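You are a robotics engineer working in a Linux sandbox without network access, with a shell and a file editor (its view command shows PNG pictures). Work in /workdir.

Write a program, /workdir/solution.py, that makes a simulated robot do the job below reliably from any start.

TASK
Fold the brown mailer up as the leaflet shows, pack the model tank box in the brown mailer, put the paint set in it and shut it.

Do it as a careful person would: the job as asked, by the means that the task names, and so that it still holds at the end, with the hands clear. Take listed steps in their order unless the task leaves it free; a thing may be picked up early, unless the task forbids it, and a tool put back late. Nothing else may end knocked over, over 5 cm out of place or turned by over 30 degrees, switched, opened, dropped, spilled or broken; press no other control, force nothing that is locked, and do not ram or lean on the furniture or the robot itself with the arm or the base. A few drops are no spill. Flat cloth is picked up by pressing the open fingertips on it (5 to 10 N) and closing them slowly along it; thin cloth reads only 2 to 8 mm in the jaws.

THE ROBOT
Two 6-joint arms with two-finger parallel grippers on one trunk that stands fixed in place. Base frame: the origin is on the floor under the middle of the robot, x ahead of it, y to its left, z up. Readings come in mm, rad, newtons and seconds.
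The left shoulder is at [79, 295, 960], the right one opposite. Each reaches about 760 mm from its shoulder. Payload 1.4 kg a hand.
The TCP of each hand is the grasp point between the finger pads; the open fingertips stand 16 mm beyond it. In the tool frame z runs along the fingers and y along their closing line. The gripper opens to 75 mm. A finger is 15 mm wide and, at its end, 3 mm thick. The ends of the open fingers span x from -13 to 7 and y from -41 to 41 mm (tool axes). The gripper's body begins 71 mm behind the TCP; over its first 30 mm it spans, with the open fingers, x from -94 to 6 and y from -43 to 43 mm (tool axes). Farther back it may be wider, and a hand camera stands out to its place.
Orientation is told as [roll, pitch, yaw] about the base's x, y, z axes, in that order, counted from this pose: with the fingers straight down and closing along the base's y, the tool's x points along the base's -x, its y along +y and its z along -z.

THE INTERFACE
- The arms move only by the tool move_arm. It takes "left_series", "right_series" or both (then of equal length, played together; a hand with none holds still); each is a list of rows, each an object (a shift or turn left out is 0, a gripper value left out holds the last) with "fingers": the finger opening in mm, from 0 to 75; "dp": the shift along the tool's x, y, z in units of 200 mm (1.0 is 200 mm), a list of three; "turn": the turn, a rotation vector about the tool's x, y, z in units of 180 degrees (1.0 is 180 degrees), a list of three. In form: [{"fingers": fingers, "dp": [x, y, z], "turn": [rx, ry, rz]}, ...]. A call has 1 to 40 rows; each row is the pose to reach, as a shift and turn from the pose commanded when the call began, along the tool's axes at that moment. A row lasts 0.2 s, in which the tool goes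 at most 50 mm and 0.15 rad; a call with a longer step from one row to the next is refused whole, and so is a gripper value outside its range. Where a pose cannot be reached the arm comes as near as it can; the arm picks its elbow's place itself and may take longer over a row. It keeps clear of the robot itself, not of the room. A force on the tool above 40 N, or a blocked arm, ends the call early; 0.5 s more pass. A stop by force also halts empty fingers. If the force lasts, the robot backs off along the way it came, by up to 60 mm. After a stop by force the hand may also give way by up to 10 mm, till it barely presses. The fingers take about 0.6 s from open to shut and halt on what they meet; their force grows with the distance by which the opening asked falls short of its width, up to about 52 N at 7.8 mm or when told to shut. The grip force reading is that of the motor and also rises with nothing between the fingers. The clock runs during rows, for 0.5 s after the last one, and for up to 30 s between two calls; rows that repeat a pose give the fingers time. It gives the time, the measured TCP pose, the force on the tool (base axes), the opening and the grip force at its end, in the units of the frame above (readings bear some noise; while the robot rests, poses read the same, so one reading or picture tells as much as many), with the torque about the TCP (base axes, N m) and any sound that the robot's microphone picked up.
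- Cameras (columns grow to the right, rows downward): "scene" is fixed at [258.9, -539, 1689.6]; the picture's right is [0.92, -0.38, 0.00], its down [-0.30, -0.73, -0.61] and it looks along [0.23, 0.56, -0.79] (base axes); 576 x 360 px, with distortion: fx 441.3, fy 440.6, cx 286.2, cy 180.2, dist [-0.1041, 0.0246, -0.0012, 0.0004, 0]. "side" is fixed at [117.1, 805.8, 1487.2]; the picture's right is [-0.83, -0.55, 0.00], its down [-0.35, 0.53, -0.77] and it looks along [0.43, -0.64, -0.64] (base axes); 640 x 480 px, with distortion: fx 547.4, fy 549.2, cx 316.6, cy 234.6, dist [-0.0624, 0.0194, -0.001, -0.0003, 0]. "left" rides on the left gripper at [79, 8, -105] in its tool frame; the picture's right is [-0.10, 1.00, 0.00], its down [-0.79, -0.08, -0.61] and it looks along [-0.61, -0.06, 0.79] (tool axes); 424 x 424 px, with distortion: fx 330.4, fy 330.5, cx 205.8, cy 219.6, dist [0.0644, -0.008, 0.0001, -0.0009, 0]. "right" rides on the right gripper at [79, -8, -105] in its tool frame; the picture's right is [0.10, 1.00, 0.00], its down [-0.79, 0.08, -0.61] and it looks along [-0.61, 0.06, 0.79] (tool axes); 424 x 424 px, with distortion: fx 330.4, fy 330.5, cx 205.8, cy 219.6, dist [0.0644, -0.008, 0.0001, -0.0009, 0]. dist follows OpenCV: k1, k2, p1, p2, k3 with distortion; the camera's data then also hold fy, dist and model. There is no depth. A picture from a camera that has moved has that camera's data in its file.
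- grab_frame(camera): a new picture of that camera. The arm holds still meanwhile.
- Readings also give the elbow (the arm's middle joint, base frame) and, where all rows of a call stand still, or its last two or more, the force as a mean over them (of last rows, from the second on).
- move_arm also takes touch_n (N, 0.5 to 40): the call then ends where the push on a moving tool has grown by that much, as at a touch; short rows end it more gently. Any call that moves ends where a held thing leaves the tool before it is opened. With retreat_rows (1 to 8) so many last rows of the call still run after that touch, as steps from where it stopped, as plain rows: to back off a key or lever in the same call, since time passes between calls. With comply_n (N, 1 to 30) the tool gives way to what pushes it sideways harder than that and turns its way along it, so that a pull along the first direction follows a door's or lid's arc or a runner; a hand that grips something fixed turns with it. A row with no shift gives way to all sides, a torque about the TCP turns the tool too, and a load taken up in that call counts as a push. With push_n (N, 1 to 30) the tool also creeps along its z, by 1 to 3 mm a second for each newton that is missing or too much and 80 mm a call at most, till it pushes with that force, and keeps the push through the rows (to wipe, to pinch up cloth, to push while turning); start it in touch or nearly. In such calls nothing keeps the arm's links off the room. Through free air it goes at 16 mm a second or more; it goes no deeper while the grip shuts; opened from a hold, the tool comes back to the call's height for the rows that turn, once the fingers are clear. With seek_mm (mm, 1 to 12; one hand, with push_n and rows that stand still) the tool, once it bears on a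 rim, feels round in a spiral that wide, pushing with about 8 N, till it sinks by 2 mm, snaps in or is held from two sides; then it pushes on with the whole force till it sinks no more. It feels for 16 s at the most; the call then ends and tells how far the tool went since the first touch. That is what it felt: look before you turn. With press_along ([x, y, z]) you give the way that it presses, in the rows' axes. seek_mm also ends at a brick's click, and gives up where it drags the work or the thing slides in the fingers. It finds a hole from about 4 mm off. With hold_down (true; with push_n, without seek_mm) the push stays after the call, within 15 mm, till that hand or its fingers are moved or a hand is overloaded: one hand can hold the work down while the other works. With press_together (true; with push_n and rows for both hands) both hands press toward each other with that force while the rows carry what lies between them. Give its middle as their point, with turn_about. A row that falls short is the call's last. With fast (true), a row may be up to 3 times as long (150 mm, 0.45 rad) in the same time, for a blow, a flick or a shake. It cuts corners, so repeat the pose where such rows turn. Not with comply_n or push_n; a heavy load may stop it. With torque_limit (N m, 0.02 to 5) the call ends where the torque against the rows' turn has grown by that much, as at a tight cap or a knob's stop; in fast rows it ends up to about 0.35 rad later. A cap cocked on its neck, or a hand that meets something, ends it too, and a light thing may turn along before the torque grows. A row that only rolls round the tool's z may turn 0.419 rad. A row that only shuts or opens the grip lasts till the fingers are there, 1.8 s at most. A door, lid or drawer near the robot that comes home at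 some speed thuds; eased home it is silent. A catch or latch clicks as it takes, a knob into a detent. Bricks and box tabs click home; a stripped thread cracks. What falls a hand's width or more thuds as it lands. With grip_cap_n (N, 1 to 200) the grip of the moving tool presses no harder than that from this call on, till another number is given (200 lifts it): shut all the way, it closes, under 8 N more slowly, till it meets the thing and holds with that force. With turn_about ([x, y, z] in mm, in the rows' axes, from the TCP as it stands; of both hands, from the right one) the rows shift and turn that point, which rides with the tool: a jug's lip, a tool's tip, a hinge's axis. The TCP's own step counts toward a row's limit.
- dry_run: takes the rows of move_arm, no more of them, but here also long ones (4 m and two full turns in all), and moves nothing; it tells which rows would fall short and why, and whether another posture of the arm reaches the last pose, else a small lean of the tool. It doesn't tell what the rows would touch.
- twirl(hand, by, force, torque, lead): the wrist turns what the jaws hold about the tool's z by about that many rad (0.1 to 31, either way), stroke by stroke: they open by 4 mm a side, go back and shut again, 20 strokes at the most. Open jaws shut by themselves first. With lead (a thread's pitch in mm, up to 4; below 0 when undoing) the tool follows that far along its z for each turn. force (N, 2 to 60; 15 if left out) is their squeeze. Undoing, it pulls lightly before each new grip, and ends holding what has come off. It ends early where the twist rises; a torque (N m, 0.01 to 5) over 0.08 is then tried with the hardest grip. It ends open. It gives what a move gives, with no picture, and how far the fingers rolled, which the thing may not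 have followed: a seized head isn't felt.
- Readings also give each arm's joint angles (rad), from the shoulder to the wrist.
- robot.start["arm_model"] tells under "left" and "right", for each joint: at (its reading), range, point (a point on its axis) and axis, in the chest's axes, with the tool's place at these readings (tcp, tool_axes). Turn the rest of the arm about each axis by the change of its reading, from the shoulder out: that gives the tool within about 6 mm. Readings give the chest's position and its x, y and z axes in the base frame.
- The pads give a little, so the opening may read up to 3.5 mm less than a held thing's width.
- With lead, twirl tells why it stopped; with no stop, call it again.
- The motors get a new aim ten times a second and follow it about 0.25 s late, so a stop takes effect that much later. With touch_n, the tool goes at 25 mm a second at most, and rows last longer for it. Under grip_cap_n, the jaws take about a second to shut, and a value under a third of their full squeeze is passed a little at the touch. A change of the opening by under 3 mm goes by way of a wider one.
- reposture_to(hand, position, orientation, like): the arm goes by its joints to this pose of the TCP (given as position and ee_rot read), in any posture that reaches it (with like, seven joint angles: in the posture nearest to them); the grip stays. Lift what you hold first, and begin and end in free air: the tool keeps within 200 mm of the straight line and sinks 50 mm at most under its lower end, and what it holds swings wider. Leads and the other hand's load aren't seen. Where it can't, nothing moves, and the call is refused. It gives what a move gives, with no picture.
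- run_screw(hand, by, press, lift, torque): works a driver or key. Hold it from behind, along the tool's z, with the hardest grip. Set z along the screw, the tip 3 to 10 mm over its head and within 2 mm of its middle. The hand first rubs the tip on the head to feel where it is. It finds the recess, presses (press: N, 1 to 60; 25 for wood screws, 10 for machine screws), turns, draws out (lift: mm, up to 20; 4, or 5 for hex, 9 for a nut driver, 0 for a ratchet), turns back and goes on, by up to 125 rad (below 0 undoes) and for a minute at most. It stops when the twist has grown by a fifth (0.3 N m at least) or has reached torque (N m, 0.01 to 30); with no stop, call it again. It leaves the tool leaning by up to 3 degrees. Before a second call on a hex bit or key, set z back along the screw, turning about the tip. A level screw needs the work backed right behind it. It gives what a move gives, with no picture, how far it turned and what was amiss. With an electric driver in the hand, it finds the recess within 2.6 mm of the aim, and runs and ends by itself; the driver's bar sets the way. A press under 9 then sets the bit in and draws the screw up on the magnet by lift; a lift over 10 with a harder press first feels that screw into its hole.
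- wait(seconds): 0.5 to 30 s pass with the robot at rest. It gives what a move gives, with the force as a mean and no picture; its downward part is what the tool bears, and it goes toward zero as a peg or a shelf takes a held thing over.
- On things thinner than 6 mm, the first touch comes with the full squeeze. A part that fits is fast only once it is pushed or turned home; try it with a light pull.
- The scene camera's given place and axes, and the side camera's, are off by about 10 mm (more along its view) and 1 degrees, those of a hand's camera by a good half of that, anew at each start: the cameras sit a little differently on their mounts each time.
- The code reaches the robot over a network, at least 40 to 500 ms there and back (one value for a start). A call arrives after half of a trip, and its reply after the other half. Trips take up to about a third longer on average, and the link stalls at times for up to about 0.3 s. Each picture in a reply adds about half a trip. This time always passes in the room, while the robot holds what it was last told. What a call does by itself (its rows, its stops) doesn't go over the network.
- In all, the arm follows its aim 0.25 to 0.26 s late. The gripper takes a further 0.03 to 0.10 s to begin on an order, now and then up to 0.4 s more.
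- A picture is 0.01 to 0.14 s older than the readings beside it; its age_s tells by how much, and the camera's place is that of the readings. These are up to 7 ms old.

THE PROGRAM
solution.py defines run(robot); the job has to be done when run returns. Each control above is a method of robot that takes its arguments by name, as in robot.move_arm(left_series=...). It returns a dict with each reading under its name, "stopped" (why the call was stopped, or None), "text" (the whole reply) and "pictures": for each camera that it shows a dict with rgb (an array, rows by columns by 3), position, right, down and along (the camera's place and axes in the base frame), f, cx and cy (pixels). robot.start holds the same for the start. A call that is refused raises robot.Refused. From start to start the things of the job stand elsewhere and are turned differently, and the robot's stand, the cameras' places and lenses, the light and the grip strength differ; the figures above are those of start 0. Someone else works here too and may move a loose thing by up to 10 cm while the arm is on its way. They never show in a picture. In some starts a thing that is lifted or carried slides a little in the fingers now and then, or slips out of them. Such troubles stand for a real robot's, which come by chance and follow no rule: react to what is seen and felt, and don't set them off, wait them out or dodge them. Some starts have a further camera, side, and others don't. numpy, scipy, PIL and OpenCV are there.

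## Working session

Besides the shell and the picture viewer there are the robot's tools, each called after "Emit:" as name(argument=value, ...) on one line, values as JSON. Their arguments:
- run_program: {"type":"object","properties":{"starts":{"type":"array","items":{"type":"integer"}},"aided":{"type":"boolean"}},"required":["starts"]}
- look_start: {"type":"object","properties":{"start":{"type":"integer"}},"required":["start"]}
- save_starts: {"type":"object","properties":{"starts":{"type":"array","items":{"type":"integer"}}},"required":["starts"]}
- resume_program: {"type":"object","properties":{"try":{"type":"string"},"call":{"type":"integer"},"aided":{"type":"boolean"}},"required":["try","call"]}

Start 0 reads:
clock: 0.0
left_position: [375.1, 207.8, 962.2]
left_ee_rot: [0.0, -0.005, 0.0]
left_contact_force: [0.4, 1.1, 0.2]
left_torque: [0.0, -0.01, 0.02]
left_opening: 75.4
left_grip_force: 0.1
left_joint angles: [0.253, 0.377, 0.0, 1.443, 1.316, 1.573, 0.251]
left_elbow: [173.6, 270.0, 1207.2]
right_position: [273.9, -446.6, 1022.9]
right_ee_rot: [-0.009, 0.0, -0.003]
right_contact_force: [-0.2, 0.5, -0.2]
right_torque: [-0.01, -0.01, -0.01]
right_opening: 75.3
right_grip_force: 0.1
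right_joint angles: [-0.513, 0.101, 0.0, 1.548, 1.487, 1.578, -0.51]
right_elbow: [99.7, -319.5, 1222.1]
chest position: [-0.0, -0.1, 960.0]
chest axes: [[1.0, 0.0, 0.0], [0.0, 1.0, 0.0], [0.0, 0.0, 1.0]]
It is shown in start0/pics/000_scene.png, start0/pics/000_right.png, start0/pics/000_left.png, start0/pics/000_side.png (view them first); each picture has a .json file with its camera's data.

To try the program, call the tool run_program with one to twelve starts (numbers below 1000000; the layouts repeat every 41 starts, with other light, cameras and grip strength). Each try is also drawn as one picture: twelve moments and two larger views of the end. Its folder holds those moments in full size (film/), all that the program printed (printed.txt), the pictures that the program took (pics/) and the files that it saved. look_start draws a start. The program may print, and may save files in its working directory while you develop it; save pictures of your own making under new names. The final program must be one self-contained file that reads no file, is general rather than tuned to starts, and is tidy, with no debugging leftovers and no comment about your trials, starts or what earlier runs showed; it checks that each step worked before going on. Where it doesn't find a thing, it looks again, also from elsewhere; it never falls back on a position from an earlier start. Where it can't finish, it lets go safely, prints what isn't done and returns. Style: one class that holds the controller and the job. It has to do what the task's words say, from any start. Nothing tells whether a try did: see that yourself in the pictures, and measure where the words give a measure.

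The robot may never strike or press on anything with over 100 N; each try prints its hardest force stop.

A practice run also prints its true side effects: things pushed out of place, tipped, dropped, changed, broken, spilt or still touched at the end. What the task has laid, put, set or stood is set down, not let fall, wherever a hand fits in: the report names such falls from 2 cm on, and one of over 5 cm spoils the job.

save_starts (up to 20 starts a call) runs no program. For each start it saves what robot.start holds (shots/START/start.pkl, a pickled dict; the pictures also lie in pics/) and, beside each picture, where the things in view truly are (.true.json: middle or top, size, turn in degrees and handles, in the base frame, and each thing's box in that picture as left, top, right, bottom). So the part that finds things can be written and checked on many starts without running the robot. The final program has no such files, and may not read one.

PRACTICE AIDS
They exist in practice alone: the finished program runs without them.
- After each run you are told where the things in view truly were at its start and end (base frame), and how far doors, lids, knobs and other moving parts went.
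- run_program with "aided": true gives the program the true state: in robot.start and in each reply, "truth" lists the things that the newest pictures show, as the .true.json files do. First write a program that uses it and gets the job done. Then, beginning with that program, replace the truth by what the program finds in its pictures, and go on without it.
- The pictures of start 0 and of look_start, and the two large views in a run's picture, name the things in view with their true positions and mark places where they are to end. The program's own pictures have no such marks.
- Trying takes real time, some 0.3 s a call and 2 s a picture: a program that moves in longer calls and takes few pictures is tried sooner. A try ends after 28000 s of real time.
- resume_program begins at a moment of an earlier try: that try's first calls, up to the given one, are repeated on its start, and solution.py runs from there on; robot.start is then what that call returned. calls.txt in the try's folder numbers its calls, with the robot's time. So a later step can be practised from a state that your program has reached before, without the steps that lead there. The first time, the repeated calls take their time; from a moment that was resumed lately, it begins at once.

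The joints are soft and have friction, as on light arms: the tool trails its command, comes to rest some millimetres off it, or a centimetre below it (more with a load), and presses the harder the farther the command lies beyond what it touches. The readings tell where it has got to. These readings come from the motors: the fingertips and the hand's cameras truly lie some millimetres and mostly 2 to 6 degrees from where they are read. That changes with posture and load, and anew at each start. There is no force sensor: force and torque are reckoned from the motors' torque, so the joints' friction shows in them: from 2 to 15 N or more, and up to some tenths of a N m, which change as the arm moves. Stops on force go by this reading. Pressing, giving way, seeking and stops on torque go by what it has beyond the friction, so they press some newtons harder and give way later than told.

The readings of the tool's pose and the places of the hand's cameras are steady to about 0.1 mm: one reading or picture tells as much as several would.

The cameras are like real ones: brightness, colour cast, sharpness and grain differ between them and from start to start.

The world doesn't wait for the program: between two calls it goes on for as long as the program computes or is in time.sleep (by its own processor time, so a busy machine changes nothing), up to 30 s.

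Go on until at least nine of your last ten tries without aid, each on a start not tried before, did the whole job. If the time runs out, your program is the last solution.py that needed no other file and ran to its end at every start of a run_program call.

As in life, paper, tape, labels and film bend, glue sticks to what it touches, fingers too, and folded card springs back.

```bash
cd /workdir; ls -laR . | head -50; nproc; free -g; python3 -c "import cv2, numpy, scipy; print(cv2.__version__, numpy.__version__, scipy.__version__)"; python3 --version
```

```text
.:
total 16
drwxr-xr-x  4 agent agent 4096 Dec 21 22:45 .
drwxr-xr-x 22 root  root  4096 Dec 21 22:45 ..
drwxr-xr-x  2 agent agent 4096 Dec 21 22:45 pics
drwxr-xr-x  3 agent agent 4096 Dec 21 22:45 start0

./pics:
total 8
drwxr-xr-x 2 agent agent 4096 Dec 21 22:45 .
drwxr-xr-x 4 agent agent 4096 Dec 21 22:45 ..

./start0:
total 12
drwxr-xr-x 3 agent agent 4096 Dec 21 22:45 .
drwxr-xr-x 4 agent agent 4096 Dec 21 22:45 ..
drwxr-xr-x 2 agent agent 4096 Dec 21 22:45 pics

./start0/pics:
total 1108
drwxr-xr-x 2 agent agent   4096 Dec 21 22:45 .
drwxr-xr-x 3 agent agent   4096 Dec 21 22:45 ..
-rw-r--r-- 1 agent agent    276 Jan  1  1970 000_left.json
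-rw-r--r-- 1 agent agent 220573 Jan  1  1970 000_left.png
-rw-r--r-- 1 agent agent    274 Jan  1  1970 000_right.json
-rw-r--r-- 1 agent agent 193695 Jan  1  1970 000_right.png
-rw-r--r-- 1 agent agent    275 Jan  1  1970 000_scene.json
-rw-r--r-- 1 agent agent 279674 Jan  1  1970 000_scene.png
-rw-r--r-- 1 agent agent    274 Jan  1  1970 000_side.json
-rw-r--r-- 1 agent agent 407133 Jan  1  1970 000_side.png
2
               total        used        free      shared  buff/cache   available
Mem:               3           0           3           0           0           3
Swap:              0           0           0
4.12.0 2.3.5 1.16.1
Python 3.13.15
```

View /workdir/start0/pics/000_scene.png

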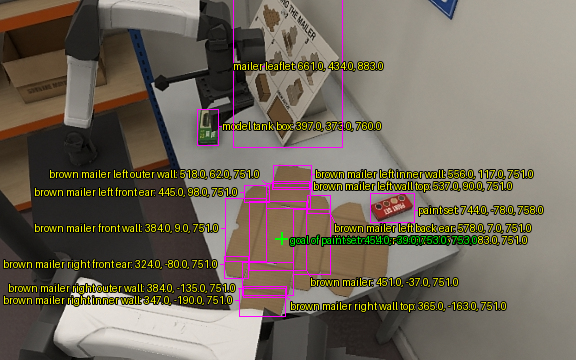

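View /workdir/start0/pics/000_side.png

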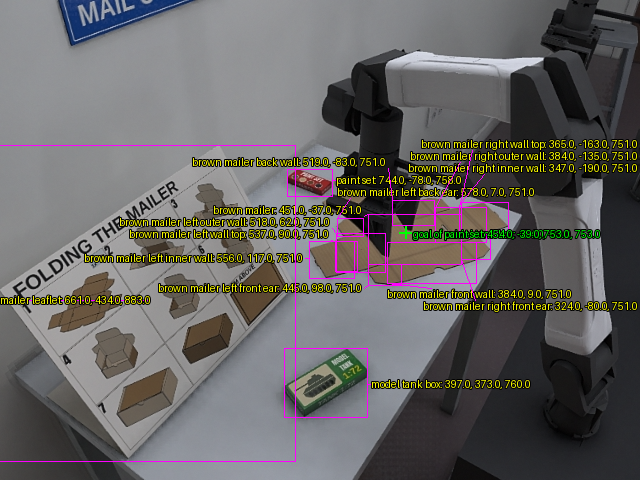

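View /workdir/start0/pics/000_left.png

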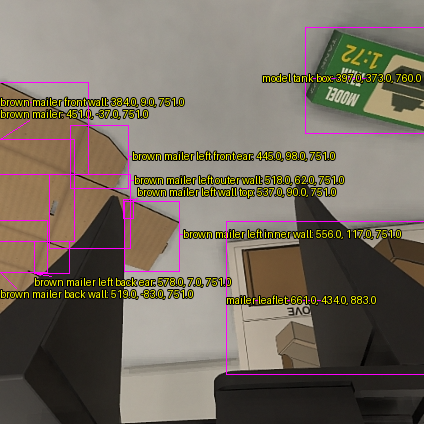

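View /workdir/start0/pics/000_right.png

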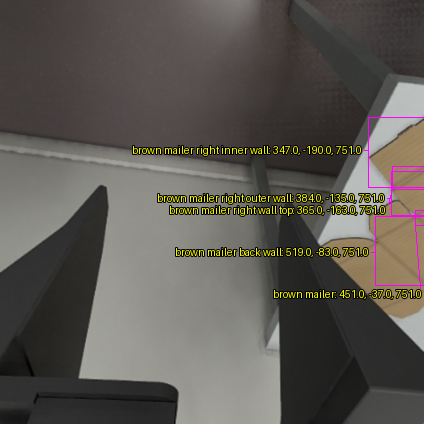

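Emit:
save_starts(starts=[0,1,2,3,4,5,6,7,8,9,10,11,12,13,14,15,16,17,18,19])

```text
shots/0: start.pkl, pics/000_scene.true.json, pics/000_right.true.json, pics/000_left.true.json, pics/000_side.true.json
shots/1: start.pkl, pics/000_scene.true.json, pics/000_right.true.json, pics/000_left.true.json, pics/000_side.true.json
shots/2: start.pkl, pics/000_scene.true.json, pics/000_right.true.json, pics/000_left.true.json, pics/000_side.true.json
shots/3: start.pkl, pics/000_scene.true.json, pics/000_right.true.json, pics/000_left.true.json, pics/000_side.true.json
shots/4: start.pkl, pics/000_scene.true.json, pics/000_right.true.json, pics/000_left.true.json, pics/000_side.true.json
shots/5: start.pkl, pics/000_scene.true.json, pics/000_right.true.json, pics/000_left.true.json, pics/000_side.true.json
shots/6: start.pkl, pics/000_scene.true.json, pics/000_right.true.json, pics/000_left.true.json, pics/000_side.true.json
shots/7: start.pkl, pics/000_scene.true.json, pics/000_right.true.json, pics/000_left.true.json, pics/000_side.true.json
shots/8: start.pkl, pics/000_scene.true.json, pics/000_right.true.json, pics/000_left.true.json, pics/000_side.true.json
shots/9: start.pkl, pics/000_scene.true.json, pics/000_right.true.json, pics/000_left.true.json, pics/000_side.true.json
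shots/10: start.pkl, pics/000_scene.true.json, pics/000_right.true.json, pics/000_left.true.json, pics/000_side.true.json
shots/11: start.pkl, pics/000_scene.true.json, pics/000_right.true.json, pics/000_left.true.json, pics/000_side.true.json
shots/12: start.pkl, pics/000_scene.true.json, pics/000_right.true.json, pics/000_left.true.json, pics/000_side.true.json
shots/13: start.pkl, pics/000_scene.true.json, pics/000_right.true.json, pics/000_left.true.json, pics/000_side.true.json
shots/14: start.pkl, pics/000_scene.true.json, pics/000_right.true.json, pics/000_left.true.json, pics/000_side.true.json
shots/15: start.pkl, pics/000_scene.true.json, pics/000_right.true.json, pics/000_left.true.json, pics/000_side.true.json
shots/16: start.pkl, pics/000_scene.true.json, pics/000_right.true.json, pics/000_left.true.json, pics/000_side.true.json
shots/17: start.pkl, pics/000_scene.true.json, pics/000_right.true.json, pics/000_left.true.json, pics/000_side.true.json
shots/18: start.pkl, pics/000_scene.true.json, pics/000_right.true.json, pics/000_left.true.json, pics/000_side.true.json
shots/19: start.pkl, pics/000_scene.true.json, pics/000_right.true.json, pics/000_left.true.json, pics/000_side.true.json
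```

```bash
cd /workdir; ls -R | head -60; cat start0/pics/*.json
```

```text
.:
pics
shots
start0

./pics:

./shots:
0
1
10
11
12
13
14
15
16
17
18
19
2
3
4
5
6
7
8
9

./shots/0:
pics
start.pkl

./shots/0/pics:
000_left.json
000_left.png
000_left.true.json
000_right.json
000_right.png
000_right.true.json
000_scene.json
000_scene.png
000_scene.true.json
000_side.json
000_side.png
000_side.true.json

./shots/1:
pics
start.pkl

./shots/1/pics:
000_left.json
000_left.png
000_left.true.json
000_right.json
000_right.png
000_right.true.json
000_scene.json
000_scene.png
{"position": [295.2, 215.3, 1065.8], "right": [0.0982, 0.9952, -0.0011], "down": [0.7839, -0.0767, 0.6162], "along": [0.6131, -0.0613, -0.7877], "f": 330.4, "cx": 205.8, "cy": 219.6, "fy": 330.5, "dist": [0.0644, -0.008, 0.0001, -0.0009, 0], "model": "radial", "age_s": 0.079}{"position": [195.4, -453.5, 1128.5], "right": [-0.0934, 0.9956, -0.01], "down": [0.7868, 0.0799, 0.6119], "along": [0.6101, 0.0493, -0.7908], "f": 330.4, "cx": 205.8, "cy": 219.6, "fy": 330.5, "dist": [0.0644, -0.008, 0.0001, -0.0009, 0], "model": "radial", "age_s": 0.099}{"position": [258.9, -539.0, 1689.6], "right": [0.9244, -0.3814, 0.0], "down": [-0.303, -0.7342, -0.6075], "along": [0.2317, 0.5616, -0.7943], "f": 441.3, "cx": 286.2, "cy": 180.2, "fy": 440.6, "dist": [-0.1041, 0.0246, -0.0012, 0.0004, 0], "model": "radial", "age_s": 0.073}{"position": [117.1, 805.8, 1487.2], "right": [-0.8326, -0.5539, 0.0], "down": [-0.3541, 0.5322, -0.769], "along": [0.426, -0.6403, -0.6392], "f": 547.4, "cx": 316.6, "cy": 234.6, "fy": 549.2, "dist": [-0.0624, 0.0194, -0.001, -0.0003, 0], "model": "radial", "age_s": 0.084}
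```

Emit:
save_starts(starts=[20,21,22,23,24,25,26,27,28,29,30,31,32,33,34,35,36,37,38,39])

```text
shots/20: start.pkl, pics/000_scene.true.json, pics/000_right.true.json, pics/000_left.true.json, pics/000_side.true.json
shots/21: start.pkl, pics/000_scene.true.json, pics/000_right.true.json, pics/000_left.true.json, pics/000_side.true.json
shots/22: start.pkl, pics/000_scene.true.json, pics/000_right.true.json, pics/000_left.true.json, pics/000_side.true.json
shots/23: start.pkl, pics/000_scene.true.json, pics/000_right.true.json, pics/000_left.true.json, pics/000_side.true.json
shots/24: start.pkl, pics/000_scene.true.json, pics/000_right.true.json, pics/000_left.true.json, pics/000_side.true.json
shots/25: start.pkl, pics/000_scene.true.json, pics/000_right.true.json, pics/000_left.true.json, pics/000_side.true.json
shots/26: start.pkl, pics/000_scene.true.json, pics/000_right.true.json, pics/000_left.true.json, pics/000_side.true.json
shots/27: start.pkl, pics/000_scene.true.json, pics/000_right.true.json, pics/000_left.true.json, pics/000_side.true.json
shots/28: start.pkl, pics/000_scene.true.json, pics/000_right.true.json, pics/000_left.true.json, pics/000_side.true.json
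shots/29: start.pkl, pics/000_scene.true.json, pics/000_right.true.json, pics/000_left.true.json, pics/000_side.true.json
shots/30: start.pkl, pics/000_scene.true.json, pics/000_right.true.json, pics/000_left.true.json, pics/000_side.true.json
shots/31: start.pkl, pics/000_scene.true.json, pics/000_right.true.json, pics/000_left.true.json, pics/000_side.true.json
shots/32: start.pkl, pics/000_scene.true.json, pics/000_right.true.json, pics/000_left.true.json, pics/000_side.true.json
shots/33: start.pkl, pics/000_scene.true.json, pics/000_right.true.json, pics/000_left.true.json, pics/000_side.true.json
shots/34: start.pkl, pics/000_scene.true.json, pics/000_right.true.json, pics/000_left.true.json, pics/000_side.true.json
shots/35: start.pkl, pics/000_scene.true.json, pics/000_right.true.json, pics/000_left.true.json, pics/000_side.true.json
shots/36: start.pkl, pics/000_scene.true.json, pics/000_right.true.json, pics/000_left.true.json, pics/000_side.true.json
shots/37: start.pkl, pics/000_scene.true.json, pics/000_right.true.json, pics/000_left.true.json, pics/000_side.true.json
shots/38: start.pkl, pics/000_scene.true.json, pics/000_right.true.json, pics/000_left.true.json, pics/000_side.true.json
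shots/39: start.pkl, pics/000_scene.true.json, pics/000_right.true.json, pics/000_left.true.json, pics/000_side.true.json
```

```bash
cd /workdir; python3 -c "
import json
print(json.dumps(json.load(open('shots/0/pics/000_scene.true.json')),indent=0).replace('\n',' ').replace('{ \"name','\n{ \"name'))
import pickle
d=pickle.load(open('shots/0/start.pkl','rb'))
for k,v in d.items():
    if k=='pictures':
        for c,p in v.items(): print(c,{a:(b if a!='rgb' else b.shape) for a,b in p.items()})
    else: print(k,':',v)
"
python3 -c "
import cv2
for c in ['scene','side']:
    im=cv2.imread(f'/workdir/shots/0/pics/000_{c}.png')
    cv2.imwrite(f'/tmp/{c}.png',cv2.resize(im,None,fx=2.5,fy=2.5,interpolation=cv2.INTER_CUBIC))
"
```

```text
{ "time_s": 0.0, "things": [ 
{ "name": "brown mailer", "centre": [ 451.0, -37.0, 751.0 ], "size": [ 176.0, 103.0, 3.0 ], "yaw": -124.0, "tilt": 0, "foot_top_z": [ 750.0, 753.0 ], "box": [ 249, 201, 306, 270 ] }, 
{ "name": "model tank box", "centre": [ 397.0, 373.0, 760.0 ], "size": [ 125.0, 54.0, 21.0 ], "yaw": -110.0, "tilt": 0, "foot_top_z": [ 750.0, 771.0 ], "box": [ 197, 109, 218, 145 ] }, 
{ "name": "brown mailer inside", "top": [ 454.0, -39.0, 753.0 ], "size": [ 132.0, 76.0 ], "yaw": -124.0 }, 
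{ "name": "paint set", "centre": [ 744.0, -78.0, 758.0 ], "size": [ 100.0, 44.0, 17.0 ], "yaw": 180.0, "tilt": 0, "foot_top_z": [ 750.0, 767.0 ], "box": [ 370, 193, 414, 222 ] }, 
{ "name": "brown mailer left front ear", "centre": [ 445.0, 98.0, 751.0 ], "handles": [ [ 458.0, 109.0, 751.0 ] ], "moves": "turns", "axis": [ 0.83, -0.56, 0.0 ], "pivot": [ 430.0, 80.0, 751.0 ], "now": -0.0, "shut_open": [ 90.0, 0.0 ], "box": [ 244, 185, 269, 202 ] }, 
{ "name": "brown mailer front wall", "centre": [ 384.0, 9.0, 751.0 ], "moves": "turns", "axis": [ 0.56, 0.83, 0.0 ], "pivot": [ 409.0, -8.0, 751.0 ], "now": 0.0, "shut_open": [ 90.0, 0.0 ], "box": [ 225, 198, 266, 261 ] }, 
{ "name": "brown mailer left wall top", "centre": [ 537.0, 90.0, 751.0 ], "moves": "turns", "axis": [ 0.83, -0.56, 0.0 ], "pivot": [ 535.0, 87.0, 751.0 ], "now": -0.0, "shut_open": [ 90.0, 0.0 ], "box": [ 272, 181, 309, 189 ] }, 
{ "name": "brown mailer left inner wall", "centre": [ 556.0, 117.0, 751.0 ], "handles": [ [ 568.0, 136.0, 751.0 ] ], "moves": "turns", "axis": [ 0.83, -0.56, 0.0 ], "pivot": [ 539.0, 93.0, 751.0 ], "now": -0.0, "shut_open": [ 90.0, 0.0 ], "box": [ 273, 165, 311, 187 ] }, 
{ "name": "brown mailer left outer wall", "centre": [ 518.0, 62.0, 751.0 ], "moves": "turns", "axis": [ 0.83, -0.56, 0.0 ], "pivot": [ 501.0, 36.0, 751.0 ], "now": -0.0, "shut_open": [ 90.0, 0.0 ], "box": [ 266, 183, 310, 208 ] }, 
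{ "name": "brown mailer left back ear", "centre": [ 578.0, 7.0, 751.0 ], "handles": [ [ 585.0, 23.0, 751.0 ] ], "moves": "turns", "axis": [ 0.83, -0.56, 0.0 ], "pivot": [ 567.0, -13.0, 751.0 ], "now": 0.0, "shut_open": [ 90.0, 0.0 ], "box": [ 307, 195, 330, 213 ] }, 
{ "name": "brown mailer right front ear", "centre": [ 324.0, -80.0, 751.0 ], "handles": [ [ 318.0, -96.0, 751.0 ] ], "moves": "turns", "axis": [ -0.83, 0.56, 0.0 ], "pivot": [ 335.0, -60.0, 751.0 ], "now": -0.0, "shut_open": [ 90.0, 0.0 ], "box": [ 224, 256, 248, 278 ] }, 
{ "name": "mailer leaflet", "centre": [ 661.0, 434.0, 883.0 ], "size": [ 420.0, 193.0, 265.0 ], "yaw": -89.0, "tilt": 0, "foot_top_z": [ 750.0, 1015.0 ], "box": [ 233, -10, 342, 147 ] }, 
{ "name": "brown mailer right inner wall", "centre": [ 347.0, -190.0, 751.0 ], "handles": [ [ 334.0, -209.0, 751.0 ] ], "moves": "turns", "axis": [ -0.83, 0.56, 0.0 ], "pivot": [ 363.0, -166.0, 751.0 ], "now": -0.0, "shut_open": [ 90.0, 0.0 ], "box": [ 239, 288, 285, 316 ] }, 
{ "name": "brown mailer back wall", "centre": [ 519.0, -83.0, 751.0 ], "moves": "turns", "axis": [ -0.56, -0.83, 0.0 ], "pivot": [ 494.0, -65.0, 751.0 ], "now": -0.0, "shut_open": [ 90.0, 0.0 ], "box": [ 293, 209, 330, 274 ] }, 
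{ "name": "brown mailer right outer wall", "centre": [ 384.0, -135.0, 751.0 ], "moves": "turns", "axis": [ -0.83, 0.56, 0.0 ], "pivot": [ 401.0, -110.0, 751.0 ], "now": -0.0, "shut_open": [ 90.0, 0.0 ], "box": [ 242, 262, 293, 295 ] }, 
{ "name": "brown mailer right wall top", "centre": [ 365.0, -163.0, 751.0 ], "moves": "turns", "axis": [ -0.83, 0.56, 0.0 ], "pivot": [ 367.0, -160.0, 751.0 ], "now": -0.0, "shut_open": [ 90.0, 0.0 ], "box": [ 243, 286, 286, 297 ] } ] }
stopped : None
text : clock: 0.0
left_position: [375.1, 207.8, 962.2]
left_ee_rot: [0.0, -0.005, 0.0]
left_contact_force: [0.4, 1.1, 0.2]
left_torque: [0.0, -0.01, 0.02]
left_opening: 75.4
left_grip_force: 0.1
left_joint angles: [0.253, 0.377, 0.0, 1.443, 1.316, 1.573, 0.251]
left_elbow: [173.6, 270.0, 1207.2]
right_position: [273.9, -446.6, 1022.9]
right_ee_rot: [-0.009, 0.0, -0.003]
right_contact_force: [-0.2, 0.5, -0.2]
right_torque: [-0.01, -0.01, -0.01]
right_opening: 75.3
right_grip_force: 0.1
right_joint angles: [-0.513, 0.101, 0.0, 1.548, 1.487, 1.578, -0.51]
right_elbow: [99.7, -319.5, 1222.1]
chest position: [-0.0, -0.1, 960.0]
chest axes: [[1.0, 0.0, 0.0], [0.0, 1.0, 0.0], [0.0, 0.0, 1.0]]
clock : 0.0
left_position : [375.1, 207.8, 962.2]
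left_ee_rot : [0.0, -0.005, 0.0]
left_contact_force : [0.4, 1.1, 0.2]
left_torque : [0.0, -0.01, 0.02]
left_opening : 75.4
left_grip_force : 0.1
left_joint angles : [0.253, 0.377, 0.0, 1.443, 1.316, 1.573, 0.251]
left_elbow : [173.6, 270.0, 1207.2]
right_position : [273.9, -446.6, 1022.9]
right_ee_rot : [-0.009, 0.0, -0.003]
right_contact_force : [-0.2, 0.5, -0.2]
right_torque : [-0.01, -0.01, -0.01]
right_opening : 75.3
right_grip_force : 0.1
right_joint angles : [-0.513, 0.101, 0.0, 1.548, 1.487, 1.578, -0.51]
right_elbow : [99.7, -319.5, 1222.1]
chest position : [-0.0, -0.1, 960.0]
chest axes : [[1.0, 0.0, 0.0], [0.0, 1.0, 0.0], [0.0, 0.0, 1.0]]
scene {'position': array([ 258.9, -539. , 1689.6]), 'right': array([ 0.9244, -0.3814,  0.    ]), 'down': array([-0.303 , -0.7342, -0.6075]), 'along': array([ 0.2317,  0.5616, -0.7943]), 'f': 441.3, 'cx': 286.2, 'cy': 180.2, 'fy': 440.6, 'dist': array([-0.1041,  0.0246, -0.0012,  0.0004,  0.    ]), 'model': 'radial', 'age_s': 0.073, 'rgb': (360, 576, 3)}
right {'position': array([ 195.4, -453.5, 1128.5]), 'right': array([-0.0934,  0.9956, -0.01  ]), 'down': array([0.7868, 0.0799, 0.6119]), 'along': array([ 0.6101,  0.0493, -0.7908]), 'f': 330.4, 'cx': 205.8, 'cy': 219.6, 'fy': 330.5, 'dist': array([ 0.0644, -0.008 ,  0.0001, -0.0009,  0.    ]), 'model': 'radial', 'age_s': 0.099, 'rgb': (424, 424, 3)}
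left {'position': array([ 295.2,  215.3, 1065.8]), 'right': array([ 0.0982,  0.9952, -0.0011]), 'down': array([ 0.7839, -0.0767,  0.6162]), 'along': array([ 0.6131, -0.0613, -0.7877]), 'f': 330.4, 'cx': 205.8, 'cy': 219.6, 'fy': 330.5, 'dist': array([ 0.0644, -0.008 ,  0.0001, -0.0009,  0.    ]), 'model': 'radial', 'age_s': 0.079, 'rgb': (424, 424, 3)}
side {'position': array([ 117.1,  805.8, 1487.2]), 'right': array([-0.8326, -0.5539,  0.    ]), 'down': array([-0.3541,  0.5322, -0.769 ]), 'along': array([ 0.426 , -0.6403, -0.6392]), 'f': 547.4, 'cx': 316.6, 'cy': 234.6, 'fy': 549.2, 'dist': array([-0.0624,  0.0194, -0.001 , -0.0003,  0.    ]), 'model': 'radial', 'age_s': 0.084, 'rgb': (480, 640, 3)}
arm_model : {'left': {'at': [0.25237, 0.37769, 0.0, 1.44374, 1.31545, 1.57219, 0.25168], 'range': [[-2.58309, 3.01942], [-1.53589, 2.05949], [0.0, 0.0], [0.03491, 3.05433], [-1.53589, 1.53589], [0.03491, 3.10669], [-2.05949, 2.05949]], 'point': [[60.0, 300.0, -40.9], [79.4, 295.0, 0.0], [79.4, 295.0, 0.0], [173.7, 270.7, 245.4], [417.9, 207.7, 242.7], [456.5, 197.8, 168.9], [418.4, 207.6, 133.4]], 'axis': [[0.0, 0.0, -1.0], [0.2497, 0.9683, 0.0], [0.0, 0.0, 0.0], [0.2497, 0.9683, 0.0], [0.2497, 0.9683, 0.0], [0.9683, -0.2497, 0.0047], [-0.005, -0.0002, 1.0]], 'slides': [False, False, False, False, False, False, False], 'tcp': [375.1, 207.7, 2.2], 'tool_axes': [[-1.0, 0.0007, -0.005], [0.0007, 1.0, 0.0002], [0.005, 0.0002, -1.0]]}, 'right': {'at': [-0.5133, 0.10175, 0.0, 1.54776, 1.48772, 1.57813, -0.50946], 'range': [[-2.58309, 3.01942], [-1.53589, 2.05949], [0.0, 0.0], [0.03491, 3.05433], [-1.53589, 1.53589], [0.03491, 3.10669], [-2.05949, 2.05949]], 'point': [[60.0, -300.0, -40.9], [77.4, -309.8, 0.0], [77.4, -309.8, 0.0], [100.8, -323.0, 262.6], [317.7, -445.3, 303.2], [352.4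, -464.8, 229.3], [318.0, -445.7, 193.9]], 'axis': [[0.0, 0.0, 1.0], [0.4911, 0.8711, 0.0], [0.0, 0.0, 0.0], [0.4911, 0.8711, 0.0], [0.4911, 0.8711, 0.0], [-0.8711, 0.4911, -0.0044], [0.0002, -0.0085, -1.0]], 'slides': [False, False, False, False, False, False, False], 'tcp': [274.0, -446.7, 62.9], 'tool_axes': [[-1.0, 0.004, -0.0003], [0.004, 1.0, -0.0085], [0.0002, -0.0085, -1.0]]}}
```

View /tmp/scene.png

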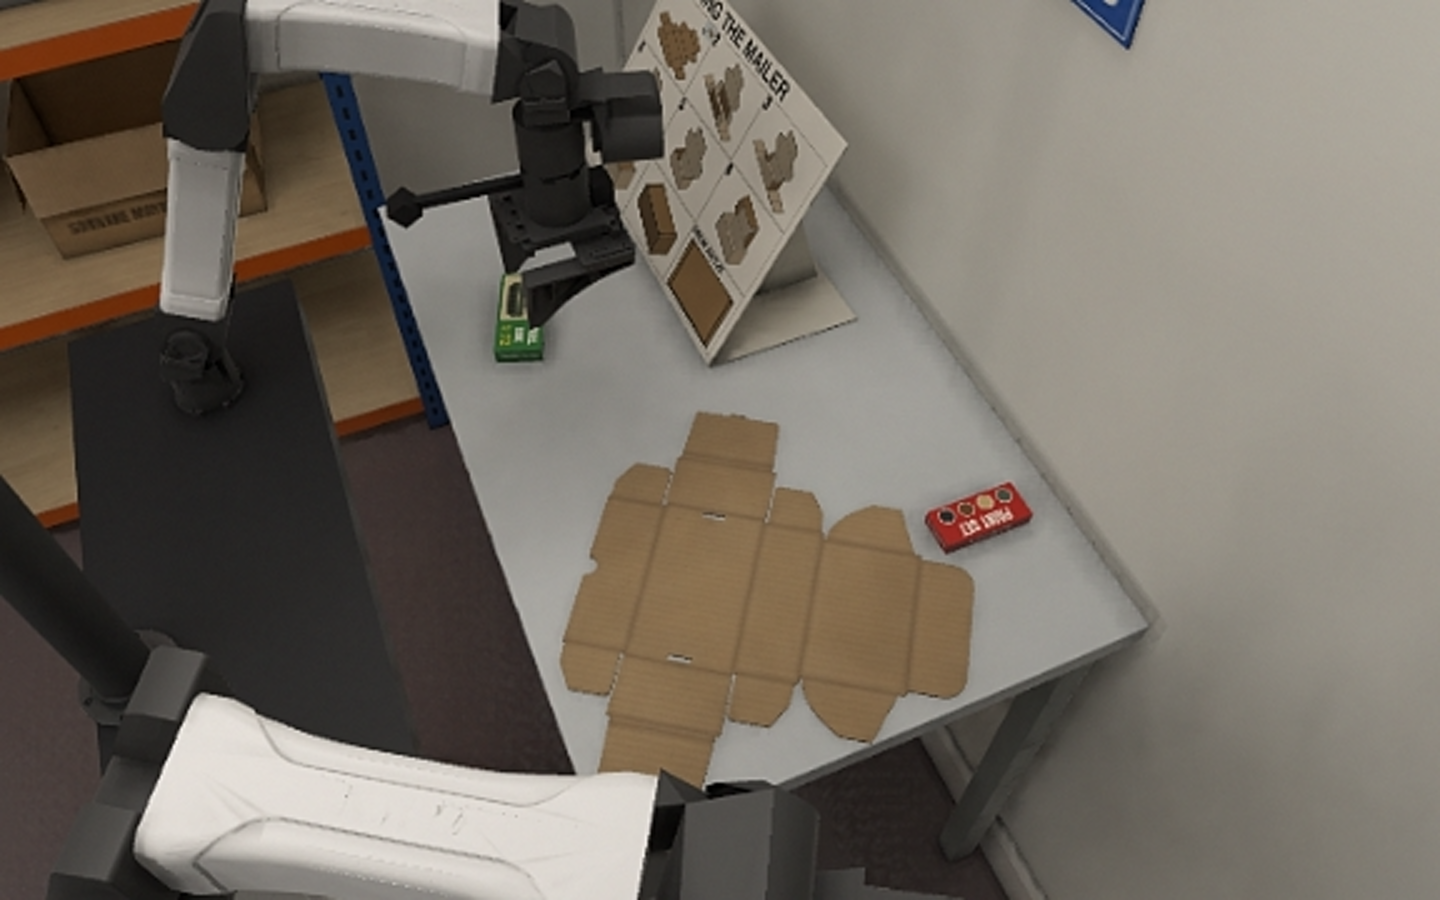

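View /tmp/side.png

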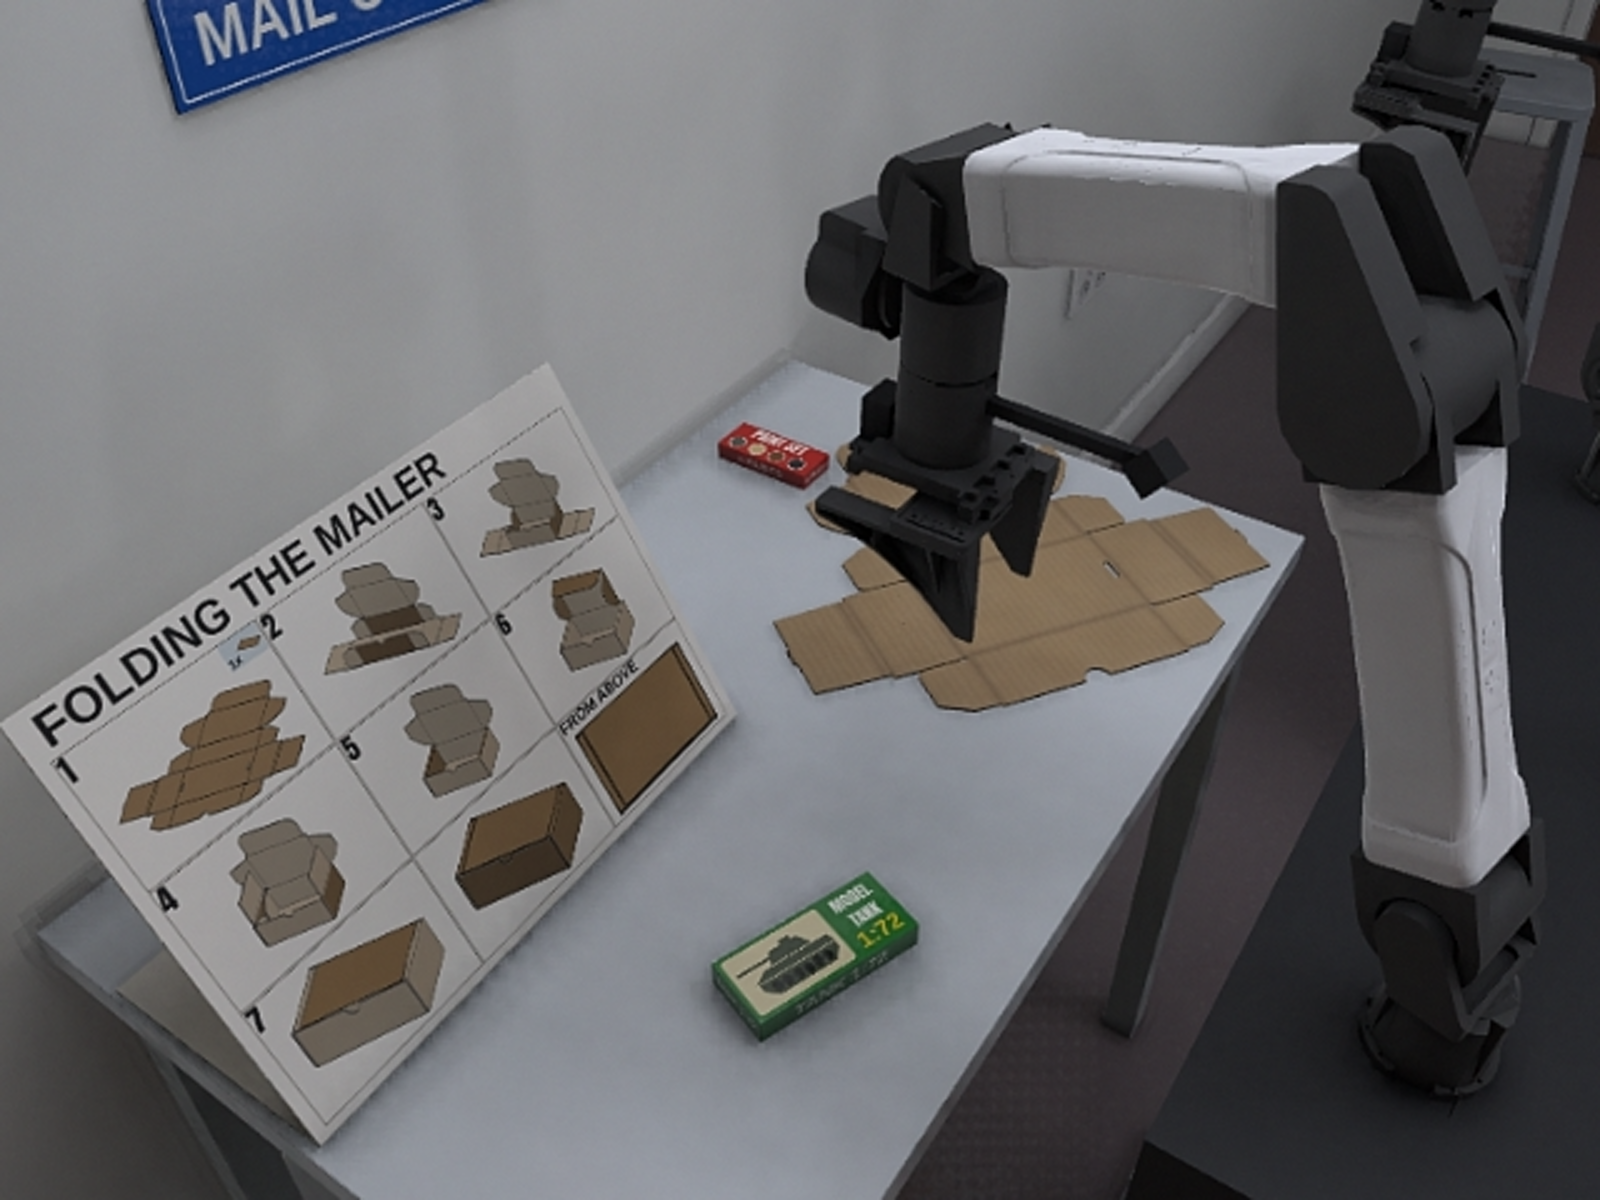

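```bash
cd /workdir; mkdir -p dev; cat > dev/survey.py <<'E'
import json,glob,pickle,numpy as np,cv2
for s in range(40):
    th={}
    for f in glob.glob(f'shots/{s}/pics/*.true.json'):
        for t in json.load(open(f))['things']: th[t['name']]=t
    d=pickle.load(open(f'shots/{s}/start.pkl','rb'))
    out=[f'{s:2d}']
    for n in th:
        t=th[n]
        if 'size' in t and 'inside' not in n: out.append(f"{n[:8]} {[int(x) for x in t['centre']]} {[int(x) for x in t['size']]} {t['yaw']:.0f}|")
    print(' '.join(sorted(out)), list(d['pictures']))
ims=[cv2.imread(f'shots/{s}/pics/000_scene.png') for s in range(40)]
for k in range(0,40,12):
    g=ims[k:k+12]
    g=[cv2.putText(cv2.resize(i,(576,360)),str(k+j),(5,25),0,1,(0,255,255),2) for j,i in enumerate(g)]
    while len(g)<12: g.append(g[0]*0)
    cv2.imwrite(f'/tmp/m{k}.png',np.vstack([np.hstack(g[i:i+3]) for i in range(0,12,3)]))
E
python3 dev/survey.py
```

```text
 0 brown ma [451, -37, 751] [176, 103, 3] -124| mailer l [661, 434, 883] [420, 193, 265] -89| model ta [397, 373, 760] [125, 54, 21] -110| paint se [744, -78, 758] [100, 44, 17] 180| ['scene', 'right', 'left', 'side']
 1 brown ma [441, 35, 751] [176, 103, 3] -84| model ta [449, 315, 760] [125, 54, 21] -140| paint se [556, -229, 758] [100, 44, 17] -12| ['scene', 'right', 'left', 'side']
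 2 brown ma [356, -88, 751] [176, 103, 3] -91| model ta [424, 237, 760] [125, 54, 21] -168| paint se [584, -287, 758] [100, 44, 17] -34| ['scene', 'right', 'left', 'side']
 3 brown ma [349, -78, 751] [176, 103, 3] -59| model ta [423, 310, 760] [125, 54, 21] -158| paint se [614, -260, 758] [100, 44, 17] -13| ['scene', 'right', 'left', 'side']
 4 brown ma [454, -48, 751] [176, 103, 3] -87| mailer l [621, 332, 883] [420, 193, 265] -93| model ta [373, 231, 760] [125, 54, 21] 65| paint se [659, -290, 758] [100, 44, 17] 70| ['scene', 'right', 'left', 'side']
 5 brown ma [470, -118, 751] [176, 103, 3] -70| model ta [468, 260, 760] [125, 54, 21] -98| paint se [662, -249, 758] [100, 44, 17] 88| ['scene', 'right', 'left', 'side']
 6 brown ma [359, -21, 751] [176, 103, 3] -83| model ta [369, 354, 760] [125, 54, 21] -59| paint se [631, -86, 758] [100, 44, 17] -169| ['scene', 'right', 'left', 'side']
 7 brown ma [444, 130, 751] [176, 103, 3] -117| model ta [403, 473, 760] [125, 54, 21] -8| paint se [569, -124, 758] [100, 44, 17] -10| ['scene', 'right', 'left', 'side']
 8 brown ma [349, 1, 751] [176, 103, 3] -99| model ta [409, 294, 760] [125, 54, 21] -100| paint se [493, -244, 758] [100, 44, 17] 148| ['scene', 'right', 'left', 'side']
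 9 brown ma [456, 76, 751] [176, 103, 3] -101| model ta [555, 393, 760] [125, 54, 21] -166| paint se [767, -129, 758] [100, 44, 17] 140| ['scene', 'right', 'left', 'side']
10 brown ma [328, -25, 751] [176, 103, 3] -118| model ta [384, 339, 760] [125, 54, 21] 44| paint se [599, -282, 758] [100, 44, 17] -118| ['scene', 'right', 'left', 'side']
11 brown ma [391, 108, 751] [176, 103, 3] -103| model ta [483, 381, 760] [125, 54, 21] -79| paint se [536, -116, 758] [100, 44, 17] 102| ['scene', 'right', 'left', 'side']
12 brown ma [363, -13, 751] [176, 103, 3] -88| mailer l [665, 378, 883] [420, 193, 265] -86| model ta [434, 338, 760] [125, 54, 21] 78| paint se [593, -220, 758] [100, 44, 17] 4| ['scene', 'right', 'left', 'side']
13 brown ma [471, -92, 751] [176, 103, 3] -74| model ta [521, 225, 760] [125, 54, 21] -25| paint se [644, -257, 758] [100, 44, 17] 29| ['scene', 'right', 'left', 'side']
14 brown ma [458, 8, 751] [176, 103, 3] -67| model ta [633, 314, 760] [125, 54, 21] -71| paint se [773, -122, 758] [100, 44, 17] 55| ['scene', 'right', 'left', 'side']
15 brown ma [352, -45, 751] [176, 103, 3] -82| model ta [354, 335, 760] [125, 54, 21] 98| paint se [644, -171, 758] [100, 44, 17] 157| ['scene', 'right', 'left', 'side']
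16 brown ma [387, 73, 751] [176, 103, 3] -100| mailer l [605, 436, 883] [420, 193, 265] -91| model ta [291, 315, 760] [125, 54, 21] 15| paint se [561, -141, 758] [100, 44, 17] 175| ['scene', 'right', 'left', 'side']
17 brown ma [345, -36, 751] [176, 103, 3] -87| mailer l [635, 336, 883] [420, 193, 265] -87| model ta [398, 228, 760] [125, 54, 21] 156| paint se [651, -258, 758] [100, 44, 17] 27| ['scene', 'right', 'left', 'side']
18 brown ma [483, -31, 751] [176, 103, 3] 14| model ta [381, 296, 760] [125, 54, 21] -120| paint se [682, -157, 758] [100, 44, 17] 89| ['scene', 'right', 'left', 'side']
19 brown ma [419, -96, 751] [176, 103, 3] -88| model ta [452, 211, 760] [125, 54, 21] 92| paint se [593, -261, 758] [100, 44, 17] 10| ['scene', 'right', 'left', 'side']
20 brown ma [353, 33, 751] [176, 103, 3] -95| model ta [427, 425, 760] [125, 54, 21] -105| paint se [647, -105, 758] [100, 44, 17] 141| ['scene', 'right', 'left', 'side']
21 brown ma [466, 30, 751] [176, 103, 3] 14| model ta [483, 345, 760] [125, 54, 21] -40| paint se [528, -206, 758] [100, 44, 17] 119| ['scene', 'right', 'left', 'side']
22 brown ma [470, -41, 751] [176, 103, 3] -77| model ta [453, 366, 760] [125, 54, 21] 20| paint se [648, -216, 758] [100, 44, 17] 38| ['scene', 'right', 'left', 'side']
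23 brown ma [367, -165, 751] [176, 103, 3] -83| mailer l [683, 263, 883] [420, 193, 265] -87| model ta [512, 138, 760] [125, 54, 21] 85| paint se [607, -278, 758] [100, 44, 17] 28| ['scene', 'right', 'left', 'side']
24 brown ma [417, 3, 751] [176, 103, 3] -70| model ta [519, 394, 760] [125, 54, 21] -165| paint se [603, -148, 758] [100, 44, 17] 140| ['scene', 'right', 'left', 'side']
25 brown ma [330, 101, 751] [176, 103, 3] -98| mailer l [645, 435, 883] [420, 193, 265] -90| model ta [378, 413, 760] [125, 54, 21] 142| paint se [457, -197, 758] [100, 44, 17] 173| ['scene', 'right', 'left', 'side']
26 brown ma [336, 17, 751] [176, 103, 3] -71| mailer l [580, 418, 883] [420, 193, 265] -97| model ta [270, 345, 760] [125, 54, 21] -109| paint se [478, -173, 758] [100, 44, 17] -99| ['scene', 'right', 'left', 'side']
27 brown ma [312, -88, 751] [176, 103, 3] -83| mailer l [631, 339, 883] [420, 193, 265] -89| model ta [442, 224, 760] [125, 54, 21] -57| paint se [496, -279, 758] [100, 44, 17] 17| ['scene', 'right', 'left', 'side']
28 brown ma [321, 99, 751] [176, 103, 3] -81| model ta [403, 352, 760] [125, 54, 21] -113| paint se [583, -114, 758] [100, 44, 17] 66| ['scene', 'right', 'left', 'side']
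29 brown ma [502, 38, 751] [176, 103, 3] 67| model ta [522, 400, 760] [125, 54, 21] 42| paint se [778, -221, 758] [100, 44, 17] 106| ['scene', 'right', 'left', 'side']
30 brown ma [289, 29, 751] [176, 103, 3] -111| mailer l [625, 371, 883] [420, 193, 265] -85| model ta [376, 435, 760] [125, 54, 21] -77| paint se [573, -122, 758] [100, 44, 17] -64| ['scene', 'right', 'left', 'side']
31 brown ma [452, 117, 751] [176, 103, 3] -95| model ta [474, 398, 760] [125, 54, 21] 135| paint se [605, -96, 758] [100, 44, 17] 8| ['scene', 'right', 'left', 'side']
32 brown ma [367, -10, 751] [176, 103, 3] -92| model ta [440, 268, 760] [125, 54, 21] -35| paint se [568, -231, 758] [100, 44, 17] -57| ['scene', 'right', 'left', 'side']
33 brown ma [305, 57, 751] [176, 103, 3] -99| model ta [446, 275, 760] [125, 54, 21] -77| paint se [481, -174, 758] [100, 44, 17] -151| ['scene', 'right', 'left', 'side']
34 brown ma [411, -54, 751] [176, 103, 3] -78| model ta [521, 312, 760] [125, 54, 21] 136| paint se [679, -205, 758] [100, 44, 17] -18| ['scene', 'right', 'left', 'side']
35 brown ma [354, -37, 751] [176, 103, 3] -105| model ta [408, 240, 760] [125, 54, 21] -61| paint se [419, -288, 758] [100, 44, 17] 33| ['scene', 'right', 'left', 'side']
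36 brown ma [421, -121, 751] [176, 103, 3] -85| model ta [446, 348, 760] [125, 54, 21] 60| paint se [650, -277, 758] [100, 44, 17] 6| ['scene', 'right', 'left', 'side']
37 brown ma [462, -80, 751] [176, 103, 3] -56| model ta [450, 283, 760] [125, 54, 21] -81| paint se [669, -209, 758] [100, 44, 17] -153| ['scene', 'right', 'left', 'side']
38 brown ma [396, 11, 751] [176, 103, 3] 150| model ta [373, 271, 760] [125, 54, 21] 12| paint se [514, -253, 758] [100, 44, 17] -61| ['scene', 'right', 'left', 'side']
39 brown ma [486, 66, 751] [176, 103, 3] -101| model ta [392, 362, 760] [125, 54, 21] 78| paint se [750, -150, 758] [100, 44, 17] 178| ['scene', 'right', 'left', 'side']
```

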